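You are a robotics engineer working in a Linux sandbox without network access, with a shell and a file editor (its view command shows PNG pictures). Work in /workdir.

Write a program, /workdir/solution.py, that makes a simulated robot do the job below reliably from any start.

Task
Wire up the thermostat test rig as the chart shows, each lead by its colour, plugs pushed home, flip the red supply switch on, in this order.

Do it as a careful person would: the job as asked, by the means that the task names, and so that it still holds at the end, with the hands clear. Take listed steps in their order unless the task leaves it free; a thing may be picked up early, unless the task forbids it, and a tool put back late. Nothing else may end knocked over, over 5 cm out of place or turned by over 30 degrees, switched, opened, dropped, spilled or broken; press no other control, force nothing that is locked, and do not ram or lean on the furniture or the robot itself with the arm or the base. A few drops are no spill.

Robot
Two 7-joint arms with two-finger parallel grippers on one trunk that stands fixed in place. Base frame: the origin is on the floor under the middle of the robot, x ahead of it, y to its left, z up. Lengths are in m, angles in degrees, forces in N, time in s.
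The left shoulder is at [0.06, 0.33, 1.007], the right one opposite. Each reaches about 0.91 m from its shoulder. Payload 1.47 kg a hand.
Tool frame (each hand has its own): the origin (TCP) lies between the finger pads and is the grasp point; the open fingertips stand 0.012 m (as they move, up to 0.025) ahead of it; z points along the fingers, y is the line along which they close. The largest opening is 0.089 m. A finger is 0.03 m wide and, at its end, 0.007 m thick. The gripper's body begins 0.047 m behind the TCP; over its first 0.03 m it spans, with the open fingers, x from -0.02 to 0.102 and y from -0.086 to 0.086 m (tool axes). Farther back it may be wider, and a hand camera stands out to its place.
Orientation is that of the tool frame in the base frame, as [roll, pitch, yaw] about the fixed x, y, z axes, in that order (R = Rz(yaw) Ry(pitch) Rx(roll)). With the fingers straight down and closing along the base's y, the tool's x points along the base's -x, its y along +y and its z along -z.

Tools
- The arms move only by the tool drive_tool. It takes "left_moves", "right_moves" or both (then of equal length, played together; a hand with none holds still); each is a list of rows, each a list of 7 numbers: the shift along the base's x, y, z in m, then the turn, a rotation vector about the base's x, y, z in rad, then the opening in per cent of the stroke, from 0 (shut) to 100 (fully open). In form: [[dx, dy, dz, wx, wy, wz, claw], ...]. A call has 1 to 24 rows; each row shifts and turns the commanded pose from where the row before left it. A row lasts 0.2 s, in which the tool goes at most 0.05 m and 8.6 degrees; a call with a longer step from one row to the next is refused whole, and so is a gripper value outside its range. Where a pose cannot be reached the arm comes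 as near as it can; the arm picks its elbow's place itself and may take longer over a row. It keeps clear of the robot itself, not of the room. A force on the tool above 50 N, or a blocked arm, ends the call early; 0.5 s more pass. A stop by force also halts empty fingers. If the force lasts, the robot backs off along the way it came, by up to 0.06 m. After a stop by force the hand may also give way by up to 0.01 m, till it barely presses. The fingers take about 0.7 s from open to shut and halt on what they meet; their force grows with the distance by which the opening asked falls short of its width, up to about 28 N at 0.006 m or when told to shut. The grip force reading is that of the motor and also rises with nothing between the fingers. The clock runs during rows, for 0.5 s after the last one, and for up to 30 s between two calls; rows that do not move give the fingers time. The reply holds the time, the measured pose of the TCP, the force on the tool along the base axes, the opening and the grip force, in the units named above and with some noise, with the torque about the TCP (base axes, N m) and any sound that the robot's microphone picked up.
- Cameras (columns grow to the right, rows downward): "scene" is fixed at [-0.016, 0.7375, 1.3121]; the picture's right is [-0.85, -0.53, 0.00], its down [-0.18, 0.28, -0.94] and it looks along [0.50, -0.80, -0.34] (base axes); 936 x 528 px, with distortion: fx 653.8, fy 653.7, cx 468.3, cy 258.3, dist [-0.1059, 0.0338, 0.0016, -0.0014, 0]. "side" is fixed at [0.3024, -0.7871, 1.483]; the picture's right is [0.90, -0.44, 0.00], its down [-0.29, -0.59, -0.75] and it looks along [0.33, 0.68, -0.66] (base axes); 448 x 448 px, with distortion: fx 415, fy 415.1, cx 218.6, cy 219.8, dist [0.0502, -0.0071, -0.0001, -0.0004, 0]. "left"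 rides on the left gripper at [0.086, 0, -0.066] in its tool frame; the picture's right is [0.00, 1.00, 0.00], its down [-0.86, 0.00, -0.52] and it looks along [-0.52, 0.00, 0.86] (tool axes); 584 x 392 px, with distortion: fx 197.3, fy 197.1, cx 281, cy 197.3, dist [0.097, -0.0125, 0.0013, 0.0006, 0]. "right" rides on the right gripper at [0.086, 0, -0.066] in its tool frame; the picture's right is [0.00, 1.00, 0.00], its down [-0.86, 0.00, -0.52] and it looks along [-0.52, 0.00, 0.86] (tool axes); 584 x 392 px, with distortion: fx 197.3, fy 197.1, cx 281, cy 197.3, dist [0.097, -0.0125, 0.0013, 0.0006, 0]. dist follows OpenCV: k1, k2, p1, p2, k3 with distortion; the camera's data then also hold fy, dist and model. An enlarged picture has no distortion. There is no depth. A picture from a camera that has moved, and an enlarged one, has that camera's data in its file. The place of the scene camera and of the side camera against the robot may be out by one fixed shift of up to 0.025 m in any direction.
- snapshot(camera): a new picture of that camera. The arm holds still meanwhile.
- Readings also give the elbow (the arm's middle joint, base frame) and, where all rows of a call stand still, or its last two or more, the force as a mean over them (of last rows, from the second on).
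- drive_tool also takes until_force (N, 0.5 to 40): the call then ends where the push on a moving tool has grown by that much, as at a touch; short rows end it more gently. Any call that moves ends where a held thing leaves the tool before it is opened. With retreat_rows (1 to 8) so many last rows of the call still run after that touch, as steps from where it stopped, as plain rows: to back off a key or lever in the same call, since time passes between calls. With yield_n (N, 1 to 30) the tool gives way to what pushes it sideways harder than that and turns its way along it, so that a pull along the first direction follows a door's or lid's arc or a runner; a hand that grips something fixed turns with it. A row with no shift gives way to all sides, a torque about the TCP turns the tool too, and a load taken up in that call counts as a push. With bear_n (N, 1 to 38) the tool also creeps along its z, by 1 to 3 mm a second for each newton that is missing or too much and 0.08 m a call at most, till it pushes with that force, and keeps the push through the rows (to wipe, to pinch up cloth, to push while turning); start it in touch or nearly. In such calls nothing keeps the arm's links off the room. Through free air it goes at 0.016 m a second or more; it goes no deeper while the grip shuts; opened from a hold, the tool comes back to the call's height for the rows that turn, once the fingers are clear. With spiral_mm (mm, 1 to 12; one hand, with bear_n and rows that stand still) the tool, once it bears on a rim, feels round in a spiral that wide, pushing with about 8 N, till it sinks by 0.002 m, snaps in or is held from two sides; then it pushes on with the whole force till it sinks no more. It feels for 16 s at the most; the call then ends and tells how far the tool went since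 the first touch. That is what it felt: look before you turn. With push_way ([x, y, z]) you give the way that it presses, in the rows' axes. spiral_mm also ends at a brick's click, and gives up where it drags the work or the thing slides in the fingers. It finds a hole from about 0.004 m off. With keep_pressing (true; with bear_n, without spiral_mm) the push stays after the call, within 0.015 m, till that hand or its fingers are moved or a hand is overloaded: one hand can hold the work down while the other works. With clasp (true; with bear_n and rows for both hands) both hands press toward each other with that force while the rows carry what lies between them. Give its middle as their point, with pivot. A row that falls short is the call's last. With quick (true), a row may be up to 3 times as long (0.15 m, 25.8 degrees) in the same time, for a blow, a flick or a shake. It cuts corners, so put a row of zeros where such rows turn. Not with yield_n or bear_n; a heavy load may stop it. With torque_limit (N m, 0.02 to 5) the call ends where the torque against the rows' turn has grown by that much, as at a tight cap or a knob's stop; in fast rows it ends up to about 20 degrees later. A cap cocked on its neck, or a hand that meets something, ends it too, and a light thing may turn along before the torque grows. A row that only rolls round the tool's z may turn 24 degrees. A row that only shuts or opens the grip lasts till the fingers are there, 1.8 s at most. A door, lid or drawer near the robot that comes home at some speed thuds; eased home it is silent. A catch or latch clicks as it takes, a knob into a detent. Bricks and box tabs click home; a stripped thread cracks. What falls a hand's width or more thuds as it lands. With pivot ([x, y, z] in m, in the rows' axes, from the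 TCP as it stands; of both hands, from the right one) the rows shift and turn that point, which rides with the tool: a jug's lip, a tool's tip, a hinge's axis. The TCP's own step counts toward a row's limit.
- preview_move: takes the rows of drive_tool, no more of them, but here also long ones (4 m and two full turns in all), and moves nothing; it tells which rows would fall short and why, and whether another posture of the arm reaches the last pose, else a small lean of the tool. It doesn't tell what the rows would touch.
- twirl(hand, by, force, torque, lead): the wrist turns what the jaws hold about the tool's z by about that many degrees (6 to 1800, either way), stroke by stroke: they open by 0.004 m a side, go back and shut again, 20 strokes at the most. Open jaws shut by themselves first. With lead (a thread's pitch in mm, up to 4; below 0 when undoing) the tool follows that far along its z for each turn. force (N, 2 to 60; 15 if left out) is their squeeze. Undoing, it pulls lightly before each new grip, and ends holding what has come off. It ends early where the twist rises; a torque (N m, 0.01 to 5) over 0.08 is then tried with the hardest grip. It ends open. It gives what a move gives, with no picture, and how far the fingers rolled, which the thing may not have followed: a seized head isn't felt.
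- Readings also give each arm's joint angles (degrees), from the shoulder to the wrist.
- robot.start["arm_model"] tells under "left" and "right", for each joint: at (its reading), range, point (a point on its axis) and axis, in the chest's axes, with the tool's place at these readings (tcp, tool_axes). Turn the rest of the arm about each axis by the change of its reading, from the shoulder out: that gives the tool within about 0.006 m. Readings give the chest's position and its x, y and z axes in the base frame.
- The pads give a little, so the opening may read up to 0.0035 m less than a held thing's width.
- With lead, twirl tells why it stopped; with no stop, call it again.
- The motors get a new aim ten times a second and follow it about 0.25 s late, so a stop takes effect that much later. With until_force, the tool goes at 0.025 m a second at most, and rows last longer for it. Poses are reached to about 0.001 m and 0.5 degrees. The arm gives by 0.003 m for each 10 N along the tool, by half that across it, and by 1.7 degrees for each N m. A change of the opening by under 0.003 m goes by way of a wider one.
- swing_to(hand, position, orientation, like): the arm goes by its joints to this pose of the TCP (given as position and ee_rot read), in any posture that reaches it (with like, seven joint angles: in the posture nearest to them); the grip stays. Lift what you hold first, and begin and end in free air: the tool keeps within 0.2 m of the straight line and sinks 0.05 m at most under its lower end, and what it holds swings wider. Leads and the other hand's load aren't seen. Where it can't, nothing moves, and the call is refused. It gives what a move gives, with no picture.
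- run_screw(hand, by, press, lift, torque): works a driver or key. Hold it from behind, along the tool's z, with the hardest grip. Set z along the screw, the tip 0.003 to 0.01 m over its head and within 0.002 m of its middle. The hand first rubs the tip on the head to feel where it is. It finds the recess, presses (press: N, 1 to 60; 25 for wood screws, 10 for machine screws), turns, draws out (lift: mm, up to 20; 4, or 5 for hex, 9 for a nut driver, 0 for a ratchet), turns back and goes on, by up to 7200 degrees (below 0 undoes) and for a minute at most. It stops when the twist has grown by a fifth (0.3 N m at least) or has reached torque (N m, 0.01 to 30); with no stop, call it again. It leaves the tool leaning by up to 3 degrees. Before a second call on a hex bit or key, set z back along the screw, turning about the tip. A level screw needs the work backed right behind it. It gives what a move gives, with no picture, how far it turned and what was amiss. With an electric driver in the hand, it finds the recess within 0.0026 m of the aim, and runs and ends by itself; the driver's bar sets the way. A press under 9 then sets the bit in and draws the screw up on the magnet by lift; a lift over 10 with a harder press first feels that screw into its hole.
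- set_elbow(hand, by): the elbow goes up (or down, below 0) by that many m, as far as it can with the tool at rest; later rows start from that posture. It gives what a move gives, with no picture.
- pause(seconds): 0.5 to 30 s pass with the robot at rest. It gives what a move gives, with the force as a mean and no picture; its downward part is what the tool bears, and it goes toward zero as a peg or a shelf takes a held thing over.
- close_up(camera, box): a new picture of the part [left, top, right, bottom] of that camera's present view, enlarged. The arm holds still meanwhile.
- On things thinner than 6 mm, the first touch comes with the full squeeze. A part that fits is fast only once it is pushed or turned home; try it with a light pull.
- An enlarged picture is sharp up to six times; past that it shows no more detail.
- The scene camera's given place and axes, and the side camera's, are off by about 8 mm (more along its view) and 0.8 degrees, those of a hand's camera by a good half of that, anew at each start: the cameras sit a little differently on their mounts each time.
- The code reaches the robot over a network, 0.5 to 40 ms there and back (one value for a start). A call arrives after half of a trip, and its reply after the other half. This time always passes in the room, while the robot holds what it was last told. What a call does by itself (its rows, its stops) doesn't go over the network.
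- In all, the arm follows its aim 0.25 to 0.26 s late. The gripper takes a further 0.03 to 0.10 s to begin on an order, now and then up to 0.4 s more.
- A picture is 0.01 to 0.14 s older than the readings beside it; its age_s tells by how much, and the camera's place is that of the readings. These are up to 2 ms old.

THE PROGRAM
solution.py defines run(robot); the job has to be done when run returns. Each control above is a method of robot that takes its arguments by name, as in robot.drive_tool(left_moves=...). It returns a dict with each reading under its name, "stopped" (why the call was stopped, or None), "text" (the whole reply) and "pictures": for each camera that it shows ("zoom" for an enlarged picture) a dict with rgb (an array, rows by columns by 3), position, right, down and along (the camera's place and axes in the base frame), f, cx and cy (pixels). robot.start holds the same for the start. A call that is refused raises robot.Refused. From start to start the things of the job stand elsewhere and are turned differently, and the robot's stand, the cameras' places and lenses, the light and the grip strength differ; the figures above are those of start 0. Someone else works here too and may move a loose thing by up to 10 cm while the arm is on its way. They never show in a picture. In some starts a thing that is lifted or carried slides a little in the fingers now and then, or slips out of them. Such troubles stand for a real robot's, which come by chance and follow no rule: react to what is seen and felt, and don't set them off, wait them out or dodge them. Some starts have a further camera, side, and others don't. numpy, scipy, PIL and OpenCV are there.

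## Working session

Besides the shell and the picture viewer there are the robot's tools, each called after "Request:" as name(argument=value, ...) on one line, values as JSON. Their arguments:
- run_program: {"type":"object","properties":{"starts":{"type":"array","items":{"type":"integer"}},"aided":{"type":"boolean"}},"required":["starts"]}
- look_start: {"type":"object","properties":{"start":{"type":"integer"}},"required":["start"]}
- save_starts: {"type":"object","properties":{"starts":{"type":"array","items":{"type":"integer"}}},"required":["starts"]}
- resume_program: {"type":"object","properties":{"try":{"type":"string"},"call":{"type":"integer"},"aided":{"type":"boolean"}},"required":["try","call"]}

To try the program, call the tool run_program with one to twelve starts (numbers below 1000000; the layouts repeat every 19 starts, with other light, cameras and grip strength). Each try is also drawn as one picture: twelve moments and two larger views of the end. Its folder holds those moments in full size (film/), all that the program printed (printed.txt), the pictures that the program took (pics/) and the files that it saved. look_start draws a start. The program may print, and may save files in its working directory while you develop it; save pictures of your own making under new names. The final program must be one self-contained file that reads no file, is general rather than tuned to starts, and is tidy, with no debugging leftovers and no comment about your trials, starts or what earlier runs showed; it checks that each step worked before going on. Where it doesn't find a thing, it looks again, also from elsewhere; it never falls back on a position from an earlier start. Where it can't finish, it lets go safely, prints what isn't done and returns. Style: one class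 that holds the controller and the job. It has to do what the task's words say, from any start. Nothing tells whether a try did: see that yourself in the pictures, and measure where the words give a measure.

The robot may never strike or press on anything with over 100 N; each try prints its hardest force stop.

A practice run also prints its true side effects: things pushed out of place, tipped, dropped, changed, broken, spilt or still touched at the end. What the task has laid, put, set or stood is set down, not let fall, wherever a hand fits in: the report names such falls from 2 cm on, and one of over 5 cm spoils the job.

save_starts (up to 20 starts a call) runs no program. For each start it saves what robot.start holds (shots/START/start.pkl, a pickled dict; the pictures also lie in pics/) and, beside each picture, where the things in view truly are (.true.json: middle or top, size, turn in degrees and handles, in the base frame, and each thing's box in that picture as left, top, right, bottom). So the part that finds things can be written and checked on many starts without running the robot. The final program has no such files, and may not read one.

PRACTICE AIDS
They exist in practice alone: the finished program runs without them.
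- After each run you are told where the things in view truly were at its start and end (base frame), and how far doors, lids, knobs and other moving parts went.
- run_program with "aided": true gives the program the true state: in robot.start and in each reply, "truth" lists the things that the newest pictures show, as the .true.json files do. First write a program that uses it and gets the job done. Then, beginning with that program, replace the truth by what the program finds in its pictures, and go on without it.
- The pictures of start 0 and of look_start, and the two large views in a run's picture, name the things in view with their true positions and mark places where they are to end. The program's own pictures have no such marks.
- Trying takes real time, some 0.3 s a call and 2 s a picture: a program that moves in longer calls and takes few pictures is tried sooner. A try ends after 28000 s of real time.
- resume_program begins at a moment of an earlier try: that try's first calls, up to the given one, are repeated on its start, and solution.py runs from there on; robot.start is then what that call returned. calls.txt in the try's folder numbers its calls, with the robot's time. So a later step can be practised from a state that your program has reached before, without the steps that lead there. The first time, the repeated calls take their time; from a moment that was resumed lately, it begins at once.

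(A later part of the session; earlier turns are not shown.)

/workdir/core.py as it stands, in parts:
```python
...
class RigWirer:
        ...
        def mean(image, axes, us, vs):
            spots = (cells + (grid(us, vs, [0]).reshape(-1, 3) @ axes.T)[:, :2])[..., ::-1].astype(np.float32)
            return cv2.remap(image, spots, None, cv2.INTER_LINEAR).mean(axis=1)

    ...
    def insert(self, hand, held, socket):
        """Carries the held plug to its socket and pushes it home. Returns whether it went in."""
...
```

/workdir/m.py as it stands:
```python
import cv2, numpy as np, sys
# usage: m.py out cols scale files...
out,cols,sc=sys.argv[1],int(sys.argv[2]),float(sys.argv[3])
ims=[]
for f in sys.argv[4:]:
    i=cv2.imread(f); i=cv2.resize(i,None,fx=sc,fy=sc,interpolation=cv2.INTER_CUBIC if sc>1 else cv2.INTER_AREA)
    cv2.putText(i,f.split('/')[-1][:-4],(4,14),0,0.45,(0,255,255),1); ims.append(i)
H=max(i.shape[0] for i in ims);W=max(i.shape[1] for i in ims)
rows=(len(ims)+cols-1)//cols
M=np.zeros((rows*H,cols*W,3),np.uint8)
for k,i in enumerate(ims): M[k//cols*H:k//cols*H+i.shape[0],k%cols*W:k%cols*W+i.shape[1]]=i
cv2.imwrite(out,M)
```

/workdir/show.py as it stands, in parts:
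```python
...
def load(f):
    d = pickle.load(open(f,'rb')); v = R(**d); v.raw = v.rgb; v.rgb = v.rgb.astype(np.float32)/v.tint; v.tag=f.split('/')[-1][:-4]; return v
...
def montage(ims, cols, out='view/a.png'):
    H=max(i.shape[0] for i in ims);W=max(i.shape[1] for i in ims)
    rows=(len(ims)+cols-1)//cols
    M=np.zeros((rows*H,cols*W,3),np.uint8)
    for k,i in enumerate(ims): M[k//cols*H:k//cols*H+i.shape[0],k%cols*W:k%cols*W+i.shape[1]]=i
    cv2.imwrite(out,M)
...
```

Request:
run_program(starts=[0,10,13])

```text
start 0: the program ran to its end; ended at 18 s after 18 calls; force stops 0; side effects: none; picture: runs/008_start0/film.png
truly, at the start (base frame, m): red lead middle [0.625, -0.165, 0.743]; red plug middle [0.634, 0.055, 0.746], turned 93.0 degrees; red plug middle [0.616, -0.386, 0.746], turned 111.0 degrees; white lead middle [0.491, -0.255, 0.743]; white plug middle [0.489, -0.033, 0.746], turned 104.0 degrees; white plug middle [0.491, -0.477, 0.746], turned 96.0 degrees; orange lead middle [0.585, -0.162, 0.743]; orange plug middle [0.596, 0.058, 0.746], turned 123.0 degrees; orange plug middle [0.573, -0.382, 0.746], turned 107.0 degrees; blue lead middle [0.676, -0.241, 0.743]; blue plug middle [0.67, -0.021, 0.746], turned 117.0 degrees; blue plug middle [0.682, -0.461, 0.746], turned 116.0 degrees; green lead middle [0.643, -0.237, 0.743]; green plug middle [0.641, -0.017, 0.746], turned 110.0 degrees; green plug middle [0.644, -0.457, 0.746], turned 99.0 degrees; red supply switch middle [0.759, 0.028, 0.825], turned to -12.0 degrees (shut -12.0, open 12.0)
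truly, at the end (base frame, m): red lead middle [0.625, -0.165, 0.743]; red plug middle [0.634, 0.055, 0.746], turned 93.0 degrees; red plug middle [0.616, -0.386, 0.746], turned 111.0 degrees; white lead middle [0.491, -0.255, 0.743]; white plug middle [0.489, -0.033, 0.746], turned 104.0 degrees; white plug middle [0.491, -0.477, 0.746], turned 96.0 degrees; orange lead middle [0.585, -0.162, 0.743]; orange plug middle [0.596, 0.058, 0.746], turned 123.0 degrees; orange plug middle [0.573, -0.382, 0.746], turned 107.0 degrees; blue lead middle [0.676, -0.241, 0.743]; blue plug middle [0.67, -0.021, 0.746], turned 117.0 degrees; blue plug middle [0.682, -0.461, 0.746], turned 116.0 degrees; green lead middle [0.643, -0.237, 0.743]; green plug middle [0.641, -0.017, 0.746], turned 110.0 degrees; green plug middle [0.644, -0.457, 0.746], turned 99.0 degrees; red supply switch middle [0.759, 0.028, 0.825], turned to -12.0 degrees (shut -12.0, open 12.0)
truly, parts that move: red supply switch turns from -12 (shut) to 12 (open) degrees: -12 at the start, -12 to -12 on the way, -12 at the end
0003 -0.0995 -0.1    -0.3   ]
swing 1.9999999999999991 [np.float64(-5.355825042855197), -10, 0, 120, 0, 70, np.float64(-150.3558250428552)] [12.6, -31.0, -15.5, 142.6, -8.5, 67.7, -142.6] [ 0.0002  0.0003 -0.0003  0.1    -0.      0.1   ]
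   joints [15.9, -31.4, -18.3, 142.4, -10.2, 68.1, -141.1] [12.7, -31.1, -15.5, 142.7, -8.6, 67.7, -142.5]
   pic v003_calibrate
[  13.5 s] left 4 rings mount [-0.03 -0.44  1.12] [ 0.01 -0.17 -0.36] rig [ 0.7299 -0.1967  0.7906  0.104 ] rms 0.29
   pic v004_calibrate
[  16.9 s] left 6 rings mount [-1.24 -1.58  3.74] [-0.31 -0.18 -0.38] rig [ 0.7318 -0.1978  0.7894  0.3468] rms 0.42
Traceback (most recent call last):
  File "solution.py", line 942, in run
    Exp(robot).run()
    ~~~~~~~~~~~~~~^^
  File "solution.py", line 888, in run
    self.calibrate(hand)
    ~~~~~~~~~~~~~~^^^^^^
  File "solution.py", line 415, in calibrate
    raise RuntimeError(f"the {hand} camera did not find the sockets")
RuntimeError: the left camera did not find the sockets

............................................................................................................................................................................................................................................................................................................................................................................................................................................................................................................................................................................................................................................................................................................................................................................................................................................................................................................................................................................................................................................................................................................................................................................................................................................................................................................................................................................................................................................................................................................................................................

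start 10: the program ran to its end; ended at 137 s after 103 calls; force stops 0; side effects: none; picture: runs/008_start10/film.png
truly, at the start (base frame, m): red lead middle [0.518, -0.123, 0.743]; red plug middle [0.516, 0.097, 0.746], turned 95.0 degrees; red plug middle [0.519, -0.343, 0.746], turned 114.0 degrees; white lead middle [0.392, -0.034, 0.743]; white plug middle [0.395, 0.189, 0.746], turned 103.0 degrees; white plug middle [0.388, -0.256, 0.746], turned 95.0 degrees; orange lead middle [0.483, -0.102, 0.744]; orange plug middle [0.461, 0.116, 0.747], turned 103.0 degrees; orange plug middle [0.484, -0.322, 0.746], turned 154.0 degrees; blue lead middle [0.571, -0.088, 0.743]; blue plug middle [0.568, 0.132, 0.746], turned 116.0 degrees; blue plug middle [0.572, -0.308, 0.746], turned 114.0 degrees; green lead middle [0.474, -0.008, 0.743]; green plug middle [0.489, 0.211, 0.746], turned 94.0 degrees; green plug middle [0.456, -0.228, 0.746], turned 90.0 degrees; red supply switch middle [0.659, 0.178, 0.825], turned to -12.0 degrees (shut -12.0, open 12.0)
truly, at the end (base frame, m): red lead middle [0.518, -0.123, 0.743]; red plug middle [0.516, 0.097, 0.746], turned 95.0 degrees; red plug middle [0.519, -0.343, 0.746], turned 114.0 degrees; white lead middle [0.383, -0.034, 0.743]; white plug middle [0.395, 0.188, 0.746], turned -131.0 degrees; white plug middle [0.387, -0.256, 0.746], turned 61.0 degrees; orange lead middle [0.454, -0.105, 0.744]; orange plug middle [0.453, 0.112, 0.746], turned -3.0 degrees; orange plug middle [0.484, -0.323, 0.746], turned 172.0 degrees; blue lead middle [0.571, -0.088, 0.743]; blue plug middle [0.568, 0.132, 0.746], turned 116.0 degrees; blue plug middle [0.572, -0.308, 0.746], turned 114.0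 degrees; green lead middle [0.45, -0.151, 0.752]; green plug middle [0.61, -0.11, 0.787], turned 1.0 degrees; green plug middle [0.459, -0.306, 0.746], turned 42.0 degrees; red supply switch middle [0.661, 0.178, 0.825], turned to 12.0 degrees (shut -12.0, open 12.0)
truly, parts that move: red supply switch turns from -12 (shut) to 12 (open) degrees: -12 at the start, -12 to 12 on the way, 12 at the end
86.7, -133.4] [-0.0003 -0.0003 -0.0003  0.1103  0.2    -0.1   ]
   pic v026_run
   pic v027_run
   joints [11.8, -30.9, -14.6, 141.1, -8.1, 69.3, -143.1] [4.5, -30.4, -8.4, 141.6, -4.7, 68.5, -146.2]
   pic v028_run
0 [ 0.3026 -0.3061  4.435 ] [-0.8, 0.6, 1.0]
1 [-0.7967 -0.1986  4.535 ] [0.3, 0.2, -0.6]
2 [-0.5967 -0.2     3.435 ] [0.2, 0.1, 0.7]
3 [0.9053 0.0898 2.135 ] [-0.5, 0.1, -0.1]
4 [-0.0906  0.6966  0.935 ] [0.3, -0.2, 0.1]
5 [ 0.3046 -0.0061  0.135 ] [0.1, -1.0, 0.6]
6 [-0.494   0.1993 -0.365 ] [-0.3, 0.4, 2.1]
      >> 124.5 heard: click
7 [ 0.6026 -0.3082 -2.665 ] [-0.5, -0.2, -0.1]
8 [-0.696  -0.0993 -2.265 ] [-0.1, -0.1, 0.3]
9 [ 0.4992 -0.8075 -3.965 ] [0.7, 0.0, 0.6]
10 [ 0.2046 -0.0054 -3.865 ] [0.5, -2.0, 2.1]
11 [ 0.1053  0.0952 -3.865 ] [1.1, -1.9, 6.4]
12 [ 0.2053  0.0945 -3.865 ] [-0.3, 0.2, 10.2]
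13 [ 0.3046 -0.0061 -3.965 ] [-4.0, 0.5, 15.9]
   pic v029_run
   joints [13.5, -31.4, -16.1, 141.5, -8.9, 69.3, -142.3] [4.5, -30.4, -8.4, 141.7, -4.6, 68.5, -145.7]
............................................................................................................................................................................................................................................................................................................................................................................................................................................................................................................................................................................................................................................................................................................................................................................................................................................................................................................................................................................................................................................................................................................................................................................................................................................................................................................................................................................................................................................................................................................................................................

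start 13: the program ran to its end; ended at 149 s after 110 calls; force stops 0; side effects: none; picture: runs/008_start13/film.png
truly, at the start (base frame, m): red lead middle [0.586, -0.105, 0.743]; red plug middle [0.583, 0.115, 0.746], turned 96.0 degrees; red plug middle [0.588, -0.326, 0.746], turned 114.0 degrees; white lead middle [0.457, -0.061, 0.743]; white plug middle [0.445, 0.161, 0.746], turned 107.0 degrees; white plug middle [0.469, -0.283, 0.746], turned 99.0 degrees; orange lead middle [0.524, -0.06, 0.743]; orange plug middle [0.51, 0.16, 0.746], turned 129.0 degrees; orange plug middle [0.536, -0.28, 0.746], turned 114.0 degrees; blue lead middle [0.631, -0.097, 0.743]; blue plug middle [0.624, 0.123, 0.746], turned 117.0 degrees; blue plug middle [0.637, -0.318, 0.746], turned 116.0 degrees; green lead middle [0.502, -0.127, 0.743]; green plug middle [0.496, 0.093, 0.746], turned 111.0 degrees; green plug middle [0.506, -0.347, 0.746], turned 100.0 degrees; red supply switch middle [0.709, 0.128, 0.825], turned to -12.0 degrees (shut -12.0, open 12.0)
truly, at the end (base frame, m): red lead middle [0.586, -0.105, 0.743]; red plug middle [0.583, 0.115, 0.746], turned 96.0 degrees; red plug middle [0.588, -0.326, 0.746], turned 114.0 degrees; white lead middle [0.445, -0.064, 0.743]; white plug middle [0.445, 0.158, 0.746], turned 121.0 degrees; white plug middle [0.465, -0.284, 0.746], turned -161.0 degrees; orange lead middle [0.524, -0.06, 0.743]; orange plug middle [0.51, 0.16, 0.746], turned 130.0 degrees; orange plug middle [0.536, -0.28, 0.746], turned 114.0 degrees; blue lead middle [0.631, -0.097, 0.743]; blue plug middle [0.624, 0.123, 0.746], turned 117.0 degrees; blue plug middle [0.637, -0.318, 0.746], turned 116.0 degrees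; green lead middle [0.515, -0.234, 0.751]; green plug middle [0.66, -0.16, 0.785], turned -170.0 degrees; green plug middle [0.517, -0.421, 0.746], turned 15.0 degrees; red supply switch middle [0.711, 0.128, 0.825], turned to 12.0 degrees (shut -12.0, open 12.0)
truly, parts that move: red supply switch turns from -12 (shut) to 12 (open) degrees: -12 at the start, -12 to 12 on the way, 12 at the end
2.7, -153.6] [ 0.0002 -0.0004  0.0002  0.2094  0.     -0.2   ]
   pic v026_run
   pic v027_run
   joints [20.8, -32.9, -22.0, 141.5, -12.7, 69.8, -138.6] [-8.0, -29.9, 2.2, 141.1, 1.4, 68.9, -151.6]
   pic v028_run
0 [ 0.4848 -0.1294  5.5314] [-0.6, -0.1, -0.6]
1 [ 0.685  -0.3292  4.4314] [0.1, 0.2, -0.6]
2 [-0.2156  0.2698  3.2314] [0.9, -0.6, 0.6]
3 [ 0.185  -0.3298  1.8314] [-0.4, 0.0, -0.1]
4 [-0.1153 -0.0301  0.3314] [-0.1, 0.2, 0.4]
5 [-0.2152 -0.1302  0.3314] [-0.2, -0.1, 0.3]
6 [-0.1151 -0.2301  0.0314] [0.8, -0.5, 0.5]
7 [ 0.2853 -0.5297 -0.3686] [0.2, 0.4, 2.3]
      >> 137.8 heard: click
8 [-0.5156  0.2695 -3.9686] [0.0, 0.1, 2.5]
9 [-0.1154  0.0699 -4.0686] [-1.5, 1.1, 3.4]
10 [ 0.1846  0.0702 -4.5686] [-0.9, 0.8, 2.6]
11 [ 0.985  -0.3289 -4.6686] [-0.6, 1.1, 3.8]
12 [ 1.0853 -0.5288 -4.6686] [0.4, -0.7, 6.1]
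13 [ 0.8851 -0.429  -4.6686] [1.3, -1.1, 8.4]
   pic v029_run
   joints [21.8, -32.2, -22.6, 140.5, -12.7, 70.2, -138.6] [-9.6, -30.5, 3.7, 142.2, 1.9, 68.1, -152.1]
............................................................................................................................................................................................................................................................................................................................................................................................................................................................................................................................................................................................................................................................................................................................................................................................................................................................................................................................................................................................................................................................................................................................................................................................................................................................................................................................................................................................................................................................................................................................................................
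```

```bash
cd /workdir; ls runs; cut -c1-330 runs/008*/printed.txt | grep -v "rings mount" | grep -v "^\.\.\."
```

```text
002_start1
003_start1
004_start1
005_start1
006_start0
007_start1
008_start0
008_start10
008_start13
   pic v001_find_rig
   pic v002_find_rig
[   1.5 s] rig [ 0.7388 -0.197   0.7785  0.1409] score 0.67
swing 5.7 [np.float64(-5.355825042855197), -10, 0, 120, 0, 70, np.float64(-150.3558250428552)] [15.9, -31.6, -18.5, 142.6, -10.1, 67.9, -141.3] [-0.0001  0.0005 -0.0003 -0.0995 -0.1    -0.3   ]
swing 1.9999999999999991 [np.float64(-5.355825042855197), -10, 0, 120, 0, 70, np.float64(-150.3558250428552)] [12.6, -31.0, -15.5, 142.6, -8.5, 67.7, -142.6] [ 0.0002  0.0003 -0.0003  0.1    -0.      0.1   ]
   joints [15.9, -31.4, -18.3, 142.4, -10.2, 68.1, -141.1] [12.7, -31.1, -15.5, 142.7, -8.6, 67.7, -142.5]
   pic v003_calibrate
   pic v004_calibrate
Traceback (most recent call last):
  File "solution.py", line 942, in run
    Exp(robot).run()
    ~~~~~~~~~~~~~~^^
  File "solution.py", line 888, in run
    self.calibrate(hand)
    ~~~~~~~~~~~~~~^^^^^^
  File "solution.py", line 415, in calibrate
    raise RuntimeError(f"the {hand} camera did not find the sockets")
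RuntimeError: the left camera did not find the sockets

   pic v001_find_rig
   pic v002_find_rig
[   1.5 s] rig [ 0.6329 -0.0478  0.7776  0.4486] score 0.79
swing 6.800000000000001 [np.float64(-5.355825042855204), -10, 0, 120, 0, 70, np.float64(-150.3558250428552)] [12.6, -30.9, -15.3, 142.7, -8.4, 67.6, -142.4] [ 0.0003 -0.0008 -0.0002 -0.0002 -0.1     0.1   ]
swing 1.5999999999999996 [np.float64(-5.355825042855185), -10, 0, 120, 0, 70, np.float64(-150.35582504285517)] [12.5, -30.7, -15.4, 142.6, -8.5, 67.6, -142.4] [ 0.0002 -0.0005 -0.0007 -0.1993 -0.2    -0.2   ]
   joints [12.5, -31.0, -15.5, 142.7, -8.5, 67.7, -142.5] [12.6, -31.3, -15.5, 142.9, -8.6, 67.5, -142.7]
   pic v003_calibrate
   pic v004_calibrate
   pic v005_calibrate
   pic v006_calibrate
   pic v007_calibrate
   pic v008_calibrate
   joints [-19.1, -31.1, 11.9, 141.8, 6.7, 68.7, -156.3] [12.6, -31.1, -15.5, 142.8, -8.5, 67.4, -142.3]
   pic v009_calibrate
   pic v010_calibrate
   pic v011_calibrate
   pic v012_calibrate
   pic v013_calibrate
   pic v014_calibrate
   pic v015_run
swing 1.8000000000000043 [np.float64(33.137915657733515), -10, 0, 120, 0, 70, np.float64(-147.01562880595154)] [16.0, 1.0, 17.3, 97.5, -0.3, 81.2, -146.8] [-0.0002 -0.0003 -0.0005  0.047   0.3     0.1   ]
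   pic v016_run
   pic v017_run
   pic v018_run
   joints [-19.1, -30.8, 11.7, 141.7, 6.4, 68.7, -156.5] [5.6, -30.4, -9.0, 141.5, -4.9, 68.9, -145.5]
   pic v019_survey
   pic v020_survey
   joints [-19.6, -30.8, 12.4, 141.8, 7.0, 68.7, -156.8] [4.3, -30.6, -8.5, 142.0, -4.8, 68.3, -146.4]
left namespace(pitch=5, gap=0.023, lift=0.001, lean=0, nose=0.004, pose=array([-0.1399,  0.2495, -0.0188, 85.1649,  5.    ,  0.    ]), hold=np.float64(0.6777777777777778), hindrance=np.float64(0.0), cost=np.float64(0.12))
   pic v021_take
[  67.0 s] seen [-137.9  257.5  -43.3] heading 88.5 rise 8.7 support 0.92
[  73.2 s] gripped width 0.012 short 0.3 off [-0.9 -0.4  0.3]
   pic v022_check_hold
[  78.6 s] hold shift [ 0.2 -0.1  0.8] turn [-0.1 -0.  -0. ] support 0.89
      >> 87.3 stopped in row 13 (left hand): the force on the tool changed by as much as was asked; the commanded pose now lies on the row's line, as far along as the tool got
gap 0.003391453232398818 [-1.4, 0.6, -0.4] [ 0.0092 -0.0014 -0.0031  0.0019 -1.2851  0.0996]
   pic v023_check_hold
[  87.3 s] hold shift [ 0.2 -0.   0.5] turn [-0.5  0.1 -0.1] support 0.92
      >> 100.0 left hand out of reach, approached as far as the arm can: row 1, 2, 3 (row 1: the arm is stretched; short by 0.0 m and 0.0 degrees)
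time: 100.0
left_position: [0.6099, -0.1108, 0.8115]
left_ee_rot: [180.0, -5.1, -179.7]
left_ft_force: [-3.2, -0.5, 0.0]
left_mean force: [-3.36, 0.35, 0.74]
left_wrist_torque: [-0.03, 0.0, 0.0]
left_grip_width: 0.012
left_grip_force: 27.4
left_joint angles: [34.2, 74.6, 16.4, 24.3, -12.6, 85.9, -139.1]
left_elbow: [0.2961, 0.152, 1.0376]
left hand out of reach, approached as far as the arm can: row 1, 2, 3 (row 1: the arm is stretched; short by 0.0 m and 0.0 degrees)
right_position: [0.379, -0.3619, 0.9845]
right_ee_rot: [180.0, 0.1, 145.1]
right_ft_force: [-0.1, -0.4, 0.0]
right_mean force: [0.04, 0.03, 0.05]
right_wrist_torque: [0.05, -0.01, -0.01]
right_grip_width: 0.0888
right_grip_force: 0.1
right_joint angles: [4.4, -30.6, -8.6, 142.0, -4.8, 68.3, -146.4]
right_elbow: [-0.0432, -0.3451, 1.2879]
left joints allow a turn about the tool's z of: [0.0, 0.0]
chest position: [-0.0001, 0.0001, 1.0072]
chest axes: [[1.0, 0.0, 0.0001], [0.0, 1.0, 0.0], [-0.0001, 0.0, 1.0]]
gap 0.003435394251211501 [-3.2, -0.5, 0.0] [ 0.0092 -0.0013 -0.0031 -0.0894 -1.3851  0.    ]
   pic v024_check_hold
[ 100.0 s] hold shift [0.2 0.3 0.6] turn [ 1.7  0.4 -0.1] support 0.91
   pic v025_seating
[ 105.3 s] seating [-0.8  0.4  0. ] support 0.72
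swing 1.6000000000000085 [np.float64(44.18500248035442), -10, 0, 120, 0, 70, np.float64(-135.4256408034309)] [37.1, 19.0, 9.4, 74.3, -3.1, 86.7, -133.4] [-0.0003 -0.0003 -0.0003  0.1103  0.2    -0.1   ]
   pic v026_run
   pic v027_run
   joints [11.8, -30.9, -14.6, 141.1, -8.1, 69.3, -143.1] [4.5, -30.4, -8.4, 141.6, -4.7, 68.5, -146.2]
   pic v028_run
0 [ 0.3026 -0.3061  4.435 ] [-0.8, 0.6, 1.0]
1 [-0.7967 -0.1986  4.535 ] [0.3, 0.2, -0.6]
2 [-0.5967 -0.2     3.435 ] [0.2, 0.1, 0.7]
3 [0.9053 0.0898 2.135 ] [-0.5, 0.1, -0.1]
4 [-0.0906  0.6966  0.935 ] [0.3, -0.2, 0.1]
5 [ 0.3046 -0.0061  0.135 ] [0.1, -1.0, 0.6]
6 [-0.494   0.1993 -0.365 ] [-0.3, 0.4, 2.1]
      >> 124.5 heard: click
7 [ 0.6026 -0.3082 -2.665 ] [-0.5, -0.2, -0.1]
8 [-0.696  -0.0993 -2.265 ] [-0.1, -0.1, 0.3]
9 [ 0.4992 -0.8075 -3.965 ] [0.7, 0.0, 0.6]
10 [ 0.2046 -0.0054 -3.865 ] [0.5, -2.0, 2.1]
11 [ 0.1053  0.0952 -3.865 ] [1.1, -1.9, 6.4]
12 [ 0.2053  0.0945 -3.865 ] [-0.3, 0.2, 10.2]
13 [ 0.3046 -0.0061 -3.965 ] [-4.0, 0.5, 15.9]
   pic v029_run
   joints [13.5, -31.4, -16.1, 141.5, -8.9, 69.3, -142.3] [4.5, -30.4, -8.4, 141.7, -4.6, 68.5, -145.7]
   pic v001_find_rig
   pic v002_find_rig
[   1.5 s] rig [ 0.6875 -0.0996  0.7855 -0.0176] score 0.80
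swing 6.3 [np.float64(-5.355825042855185), -10, 0, 120, 0, 70, np.float64(-150.35582504285517)] [13.0, -31.3, -15.5, 141.7, -8.6, 68.8, -142.4] [ 0.0008 -0.0006  0.     -0.2002  0.1    -0.1   ]
swing 1.7999999999999998 [np.float64(-5.355825042855194), -10, 0, 120, 0, 70, np.float64(-150.3558250428552)] [12.4, -31.3, -15.0, 141.8, -8.5, 68.9, -142.4] [-0.0004 -0.0001 -0.0006 -0.0002  0.1    -0.1   ]
   joints [12.8, -31.6, -15.4, 141.9, -8.6, 68.9, -142.0] [12.5, -31.1, -15.2, 141.5, -8.4, 68.9, -142.4]
   pic v003_calibrate
   pic v004_calibrate
   pic v005_calibrate
   pic v006_calibrate
   pic v007_calibrate
   pic v008_calibrate
   joints [20.0, -32.4, -21.8, 141.2, -11.9, 69.9, -139.4] [12.6, -31.4, -15.1, 141.7, -8.5, 69.0, -142.4]
   pic v009_calibrate
   pic v010_calibrate
   pic v011_calibrate
   pic v012_calibrate
   pic v013_calibrate
   pic v014_calibrate
   pic v015_run
swing 1.8999999999999986 [np.float64(25.162082953911344), -10, 0, 120, 0, 70, np.float64(-154.928497226913)] [-2.3, 5.9, 29.2, 92.3, -2.9, 82.6, -153.0] [ 0.0004 -0.0008 -0.0002  0.1094 -0.1     0.    ]
   pic v016_run
   pic v017_run
   pic v018_run
   joints [20.0, -32.8, -21.2, 141.7, -12.2, 69.5, -138.8] [-15.0, -30.7, 8.5, 142.1, 4.4, 68.1, -154.5]
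   pic v019_survey
   pic v020_survey
   joints [20.9, -32.8, -21.7, 141.5, -12.5, 69.8, -138.3] [-15.1, -30.1, 8.2, 141.6, 4.5, 68.6, -154.7]
right namespace(pitch=11, gap=0.018, lift=0.001, lean=0, nose=0.004, pose=array([  -0.1837,    0.1792,   -0.0176, -269.5013,   11.    ,    0.    ]), hold=np.float64(0.5444444444444444), hindrance=np.float64(0.08333333333333333), cost=np.float64(0.6166666666666668))
   pic v021_take
[  72.3 s] seen [-182.7  187.6  -41.2] heading 91.1 rise 8.8 support 0.77
[  78.8 s] gripped width 0.0126 short 1.3 off [-1.1 -1.2  1.4]
   pic v022_check_hold
[  84.3 s] hold shift [ 0.1 -0.6  0.4] turn [-0.9  0.8 -0.3] support 0.83
      >> 89.6 stopped in row 11 (right hand): the force on the tool changed by as much as was asked; the commanded pose now lies on the row's line, as far along as the tool got
gap 0.0054617954354875126 [-1.0, 0.0, -0.8] [ 0.0069 -0.0004 -0.0005 -0.2906 -0.7773  0.    ]
   pic v023_check_hold
[  89.6 s] hold shift [ 0.3 -0.4  0.3] turn [ 1.1 -1.4 -0. ] support 0.72
      >> 106.6 the right tool went since the first touch: [0.0048, 0.0003, 0.004]
time: 106.6
left_position: [0.3802, 0.3582, 0.9866]
left_ee_rot: [180.0, 0.2, -145.1]
left_ft_force: [0.0, 0.2, 0.2]
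left_mean force: [-0.01, 0.01, 0.0]
left_wrist_torque: [0.02, -0.02, 0.0]
left_grip_width: 0.0886
left_grip_force: 0.0
left_joint angles: [20.9, -32.8, -21.8, 141.4, -12.5, 69.7, -138.4]
left_elbow: [-0.0424, 0.3894, 1.2815]
right_position: [0.6586, -0.1607, 0.8186]
right_ee_rot: [-179.3, -7.1, -179.4]
right_ft_force: [-12.0, -1.8, -4.0]
right_mean force: [-8.54, 0.29, -0.5]
right_wrist_torque: [-0.04, 0.33, -0.04]
right_grip_width: 0.0126
right_grip_force: 28.4
right_joint angles: [43.1, 53.2, -43.6, 74.4, 35.8, 73.6, 176.5]
right_elbow: [0.2734, -0.1828, 1.1495]
right joints allow a turn about the tool's z of: [0.0, -360.0]
the right tool went since the first touch: [0.0048, 0.0003, 0.004]
chest position: [-0.0002, -0.0001, 1.0069]
chest axes: [[1.0, -0.0001, 0.0002], [0.0001, 1.0, -0.0001], [-0.0002, 0.0001, 1.0]]
gap 0.004497178534114164 [-12.0, -1.8, -4.0] [ 0.0118 -0.0003  0.0034  0.5959 -9.2778 -0.6946]
   pic v024_check_hold
[ 106.6 s] hold shift [ 0.4 -0.7  0.1] turn [ 0.3 -1.3  0.1] support 0.74
   pic v025_seating
[ 110.9 s] seating [-2.   0.7  0. ] support 0.80
swing 7.199999999999989 [np.float64(25.162082953911344), -10, 0, 120, 0, 70, np.float64(-154.928497226913)] [5.8, 5.5, 20.7, 92.2, -2.2, 82.7, -153.6] [ 0.0002 -0.0004  0.0002  0.2094  0.     -0.2   ]
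   pic v026_run
   pic v027_run
   joints [20.8, -32.9, -22.0, 141.5, -12.7, 69.8, -138.6] [-8.0, -29.9, 2.2, 141.1, 1.4, 68.9, -151.6]
   pic v028_run
0 [ 0.4848 -0.1294  5.5314] [-0.6, -0.1, -0.6]
1 [ 0.685  -0.3292  4.4314] [0.1, 0.2, -0.6]
2 [-0.2156  0.2698  3.2314] [0.9, -0.6, 0.6]
3 [ 0.185  -0.3298  1.8314] [-0.4, 0.0, -0.1]
4 [-0.1153 -0.0301  0.3314] [-0.1, 0.2, 0.4]
5 [-0.2152 -0.1302  0.3314] [-0.2, -0.1, 0.3]
6 [-0.1151 -0.2301  0.0314] [0.8, -0.5, 0.5]
7 [ 0.2853 -0.5297 -0.3686] [0.2, 0.4, 2.3]
      >> 137.8 heard: click
8 [-0.5156  0.2695 -3.9686] [0.0, 0.1, 2.5]
9 [-0.1154  0.0699 -4.0686] [-1.5, 1.1, 3.4]
10 [ 0.1846  0.0702 -4.5686] [-0.9, 0.8, 2.6]
11 [ 0.985  -0.3289 -4.6686] [-0.6, 1.1, 3.8]
12 [ 1.0853 -0.5288 -4.6686] [0.4, -0.7, 6.1]
13 [ 0.8851 -0.429  -4.6686] [1.3, -1.1, 8.4]
   pic v029_run
   joints [21.8, -32.2, -22.6, 140.5, -12.7, 70.2, -138.6] [-9.6, -30.5, 3.7, 142.2, 1.9, 68.1, -152.1]
```

```bash
cd /workdir && python3 show.py 008_start10 'v02[1-5]|v02[89]|v015' 4 0.8; cp view/a.png view/b.png; python3 show.py 008_start13 'v02[1-5]|v02[89]|v015' 4 0.8; python3 m.py view/a.png 1 1 view/b.png view/a.png; python3 - <<'EOF'
import sys; sys.path.insert(0,'/workdir')
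from show import *
ims=[]
for r,ts in (('10',(16,17,26,27)),('13',(16,17,26,27))):
    for t in ts:
        v=load(glob.glob(f'runs/008_start{r}/v{t:03d}*.pkl')[0]); ims.append(np.ascontiguousarray(v.raw[::-1,::-1,::-1]))
montage(ims,2,'view/b.png')
EOF
```

```text
8 (313, 467, 3)
8 (313, 467, 3)
```

View /workdir/view/a.png

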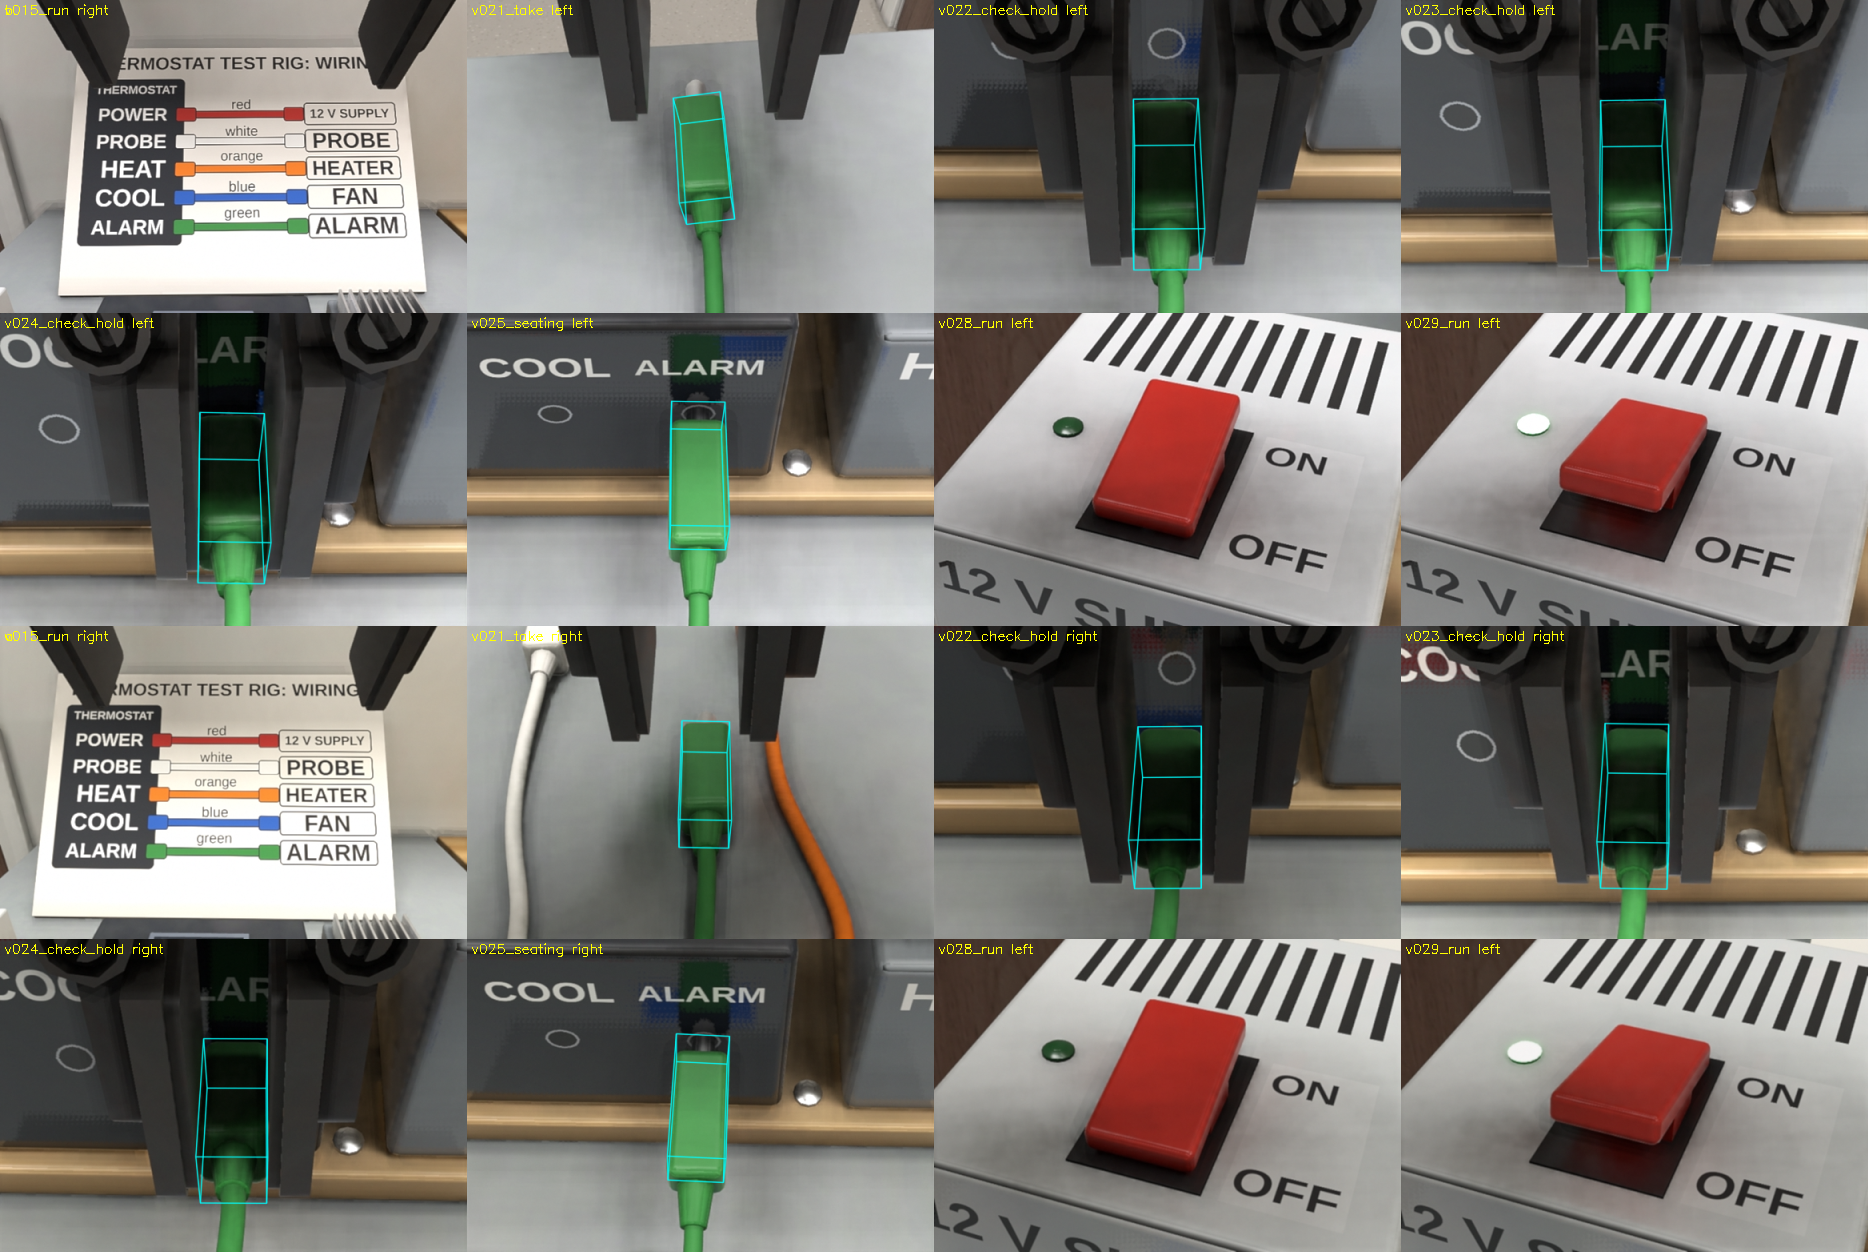

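View /workdir/view/b.png

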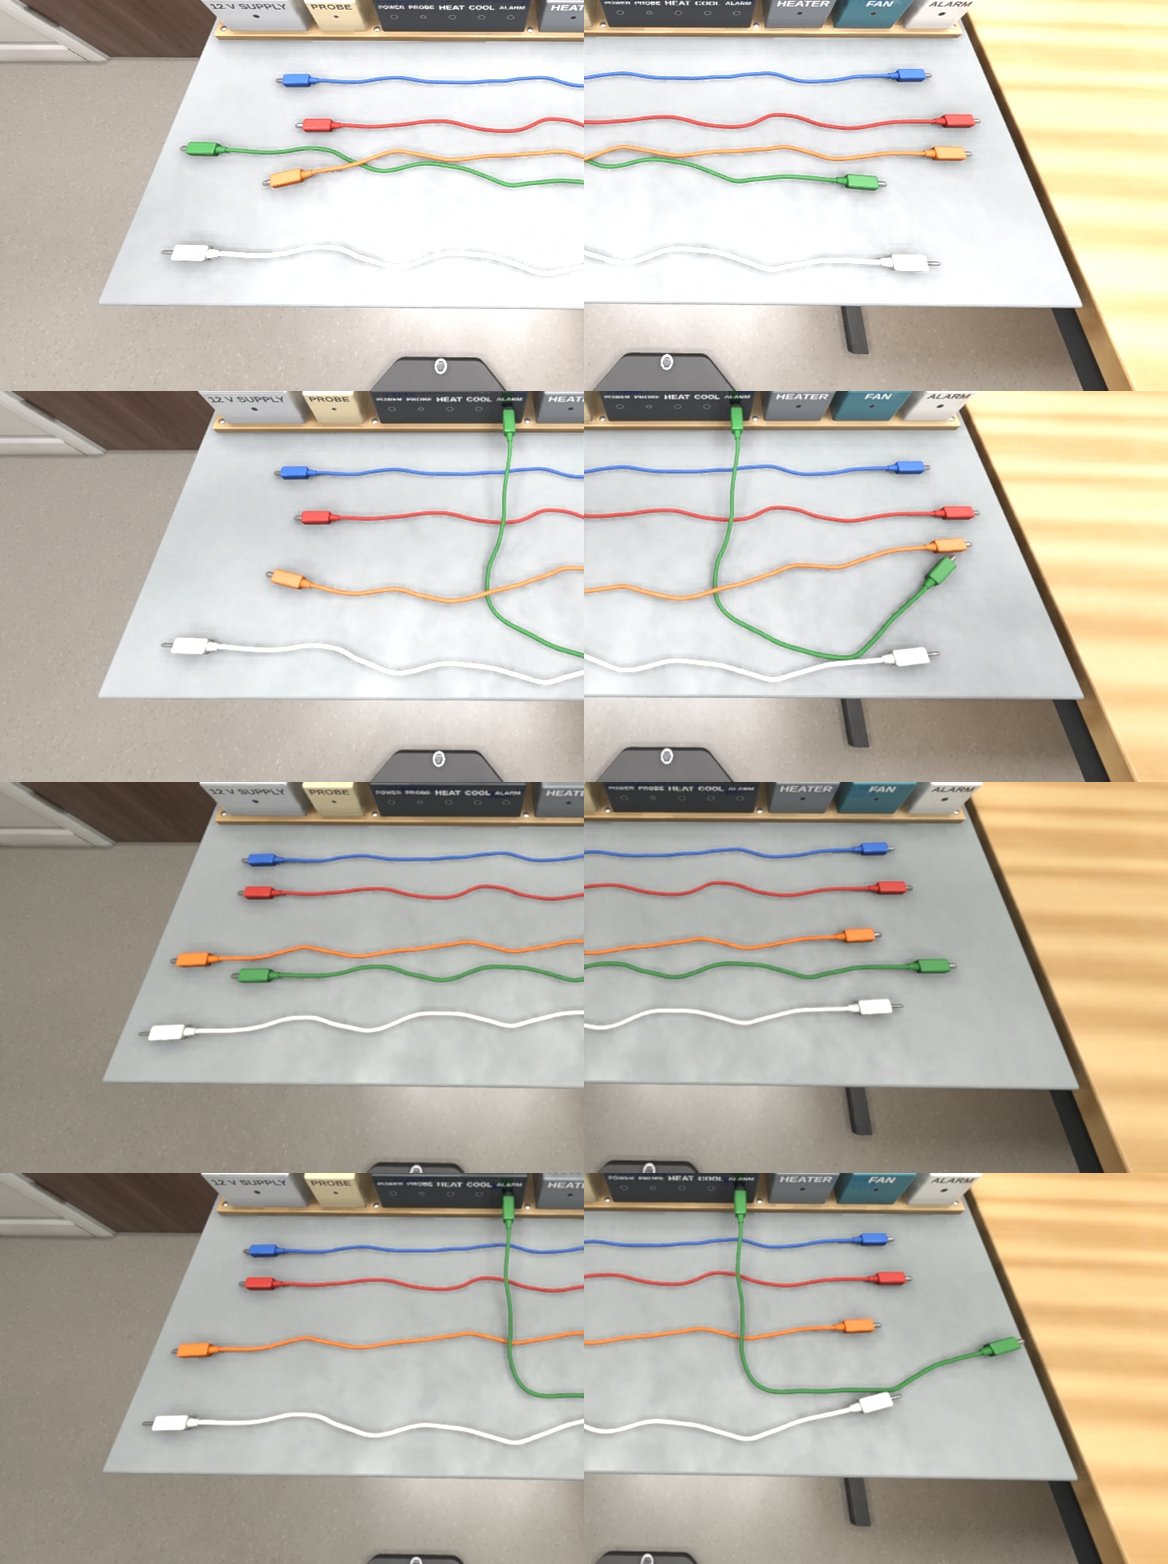

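```bash
cd /workdir && python3 - <<'EOF'
import sys; sys.path.insert(0,'/workdir')
from show import *
ims=[]
for r,ts in (('10',(18,19,20,2)),('13',(18,19,20,2))):
    for t in ts:
        v=load(glob.glob(f'runs/008_start{r}/v{t:03d}*.pkl')[0]); ims.append(cv2.resize(np.ascontiguousarray(v.raw[::-1,::-1,::-1]),None,fx=.75,fy=.75,interpolation=cv2.INTER_AREA)); print(r,t,v.raw.mean(),np.median(v.raw))
montage(ims,4,'view/b.png')
import pickle
for i in range(19):
    s=pickle.load(open(f'shots/{i}/start.pkl','rb'))
    print(i,[ (h,int(s['pictures'][h]['rgb'].mean()), round(float((s['pictures'][h]['rgb'].min(-1)>250).mean()),3)) for h in ('left','right')],end=' | ')
print(s.keys())
EOF
grep -h "rings" runs/008*/printed.txt | cut -c1-140; grep -B1 -A1 -h "orange \[\|white \[" runs/008*/printed.txt | head
```

```text
10 18 143.7582369420371 146.0
10 19 192.49271420897125 209.0
10 20 202.40702624110992 218.0
10 2 152.00217972462957 165.0
13 18 127.1681212724816 128.0
13 19 142.5371281925516 154.0
13 20 182.36223271321632 193.0
13 2 113.86429066489609 117.0
0 [('left', 98, 0.0), ('right', 114, 0.0)] | 1 [('left', 120, 0.0), ('right', 121, 0.0)] | 2 [('left', 105, 0.0), ('right', 115, 0.0)] | 3 [('left', 108, 0.0), ('right', 95, 0.0)] | 4 [('left', 120, 0.0), ('right', 112, 0.0)] | 5 [('left', 131, 0.015), ('right', 119, 0.0)] | 6 [('left', 113, 0.0), ('right', 126, 0.004)] | 7 [('left', 118, 0.0), ('right', 113, 0.0)] | 8 [('left', 120, 0.004), ('right', 134, 0.011)] | 9 [('left', 125, 0.012), ('right', 126, 0.0)] | 10 [('left', 133, 0.002), ('right', 142, 0.013)] | 11 [('left', 113, 0.0), ('right', 111, 0.0)] | 12 [('left', 93, 0.0), ('right', 96, 0.0)] | 13 [('left', 97, 0.0), ('right', 123, 0.0)] | 14 [('left', 112, 0.0), ('right', 102, 0.0)] | 15 [('left', 122, 0.0), ('right',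 127, 0.0)] | 16 [('left', 92, 0.0), ('right', 110, 0.0)] | 17 [('left', 108, 0.0), ('right', 132, 0.0)] | 18 [('left', 135, 0.014), ('right', 127, 0.001)] | dict_keys(['stopped', 'text', 'time', 'left_position', 'left_ee_rot', 'left_ft_force', 'left_wrist_torque', 'left_grip_width', 'left_grip_force', 'left_joint angles', 'left_elbow', 'right_position', 'right_ee_rot', 'right_ft_force', 'right_wrist_torque', 'right_grip_width', 'right_grip_force', 'right_joint angles', 'right_elbow', 'chest position', 'chest axes', 'pictures', 'arm_model'])
[  13.5 s] left 4 rings mount [-0.03 -0.44  1.12] [ 0.01 -0.17 -0.36] rig [ 0.7299 -0.1967  0.7906  0.104 ] rms 0.29
[  16.9 s] left 6 rings mount [-1.24 -1.58  3.74] [-0.31 -0.18 -0.38] rig [ 0.7318 -0.1978  0.7894  0.3468] rms 0.42
[  14.2 s] left 5 rings mount [ 0.07 -0.11  0.12] [-0.03  0.3   0.32] rig [ 0.6329 -0.0486  0.7794  0.3694] rms 0.22
[  17.6 s] left 4 rings mount [ 5.22 -2.58 -4.1 ] [-0.63  0.36  0.3 ] rig [ 0.6292 -0.0436  0.7821  0.3455] rms 0.41
[  21.1 s] left 5 rings mount [ 2.98  1.29 -6.9 ] [-0.69  0.72  0.1 ] rig [ 0.6304 -0.0442  0.7871  0.6797] rms 0.53
[  23.2 s] left 5 rings mount [ 3.25 -0.68 -5.93] [-0.87  0.57  0.17] rig [ 0.6302 -0.0445  0.7855  0.4753] rms 0.70
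[  25.6 s] left 6 rings mount [ 3.82  0.38 -6.25] [-0.67  0.47  0.21] rig [ 0.63   -0.0443  0.786   0.4832] rms 0.94
[  29.1 s] left 6 rings mount [ 3.93 -0.06 -6.16] [-0.77  0.4   0.24] rig [ 0.63   -0.0444  0.7858  0.3894] rms 0.92
[  34.5 s] right 6 rings mount [-0.07 -0.15  0.26] [-0.   -0.07 -0.09] rig [ 0.632  -0.047   0.7809 -0.1653] rms 0.10
[  37.9 s] right 5 rings mount [ 1.58 -3.09 -2.39] [-0.49 -0.03 -0.14] rig [ 0.6295 -0.045   0.7819 -0.0711] rms 0.30
[  41.1 s] right 6 rings mount [ 1.29 -0.83 -4.53] [-0.46  0.17 -0.3 ] rig [ 0.6293 -0.0445  0.7849  0.1781] rms 0.31
[  43.0 s] right 6 rings mount [ 1.19  0.28 -5.15] [-0.36  0.16 -0.3 ] rig [ 0.6292 -0.0446  0.7859  0.1637] rms 0.48
[  45.4 s] right 7 rings mount [ 1.33  0.13 -5.19] [-0.44  0.18 -0.28] rig [ 0.6293 -0.0444  0.7861  0.1395] rms 0.61
[  48.7 s] right 7 rings mount [ 1.4  0.  -5. ] [-0.45  0.19 -0.29] rig [ 0.6294 -0.0443  0.7859  0.1535] rms 0.75
[  14.2 s] left 3 rings mount [-0.23  0.02  0.94] [-0.    0.01  0.01] rig [ 0.6791 -0.0977  0.7929 -0.0768] rms 0.15
[  17.7 s] left 5 rings mount [0.33 1.12 2.04] [ 0.23  0.06 -0.01] rig [ 0.6802 -0.097   0.7921  0.0604] rms 0.31
[  21.0 s] left 5 rings mount [ 1.37 -4.93  7.19] [ 0.11  0.04 -0.04] rig [ 0.6797 -0.0959  0.7848  0.0069] rms 0.44
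[  23.2 s] left 5 rings mount [ 1.79 -3.74  6.57] [ 0.17 -0.04  0.06] rig [ 0.6796 -0.0957  0.7859 -0.1101] rms 0.52
[  25.7 s] left 6 rings mount [ 1.7  -3.61  6.64] [ 0.19 -0.01  0.09] rig [ 0.6795 -0.0957  0.786  -0.1533] rms 0.66
[  28.3 s] left 6 rings mount [ 1.74 -3.22  6.64] [0.31 0.02 0.02] rig [ 0.6796 -0.0955  0.786  -0.0627] rms 0.76
[  34.1 s] right 6 rings mount [-0.54  0.25 -0.04] [0.02 0.2  0.21] rig [ 0.6864 -0.0933  0.7832 -0.456 ] rms 0.18
[  37.2 s] right 5 rings mount [-3.57 -2.72 -5.17] [0.12 0.2  0.39] rig [ 0.6802 -0.0957  0.7845 -0.7251] rms 0.44
[  40.5 s] right 6 rings mount [-6.65 -2.48 -5.79] [ 0.21  1.   -0.3 ] rig [ 0.6789 -0.0956  0.7847  0.3179] rms 0.70
[  42.6 s] right 6 rings mount [-6.22 -2.03 -5.73] [ 0.24  0.88 -0.26] rig [ 0.6791 -0.0957  0.7851  0.2132] rms 0.83
[  45.0 s] right 6 rings mount [-5.55 -1.82 -5.96] [ 0.16  0.77 -0.19] rig [ 0.6794 -0.0955  0.7857  0.1172] rms 1.04
[  48.4 s] right 7 rings mount [-5.44 -2.03 -6.03] [ 0.1   0.77 -0.16] rig [ 0.6795 -0.0954  0.7857  0.0906] rms 1.00
```

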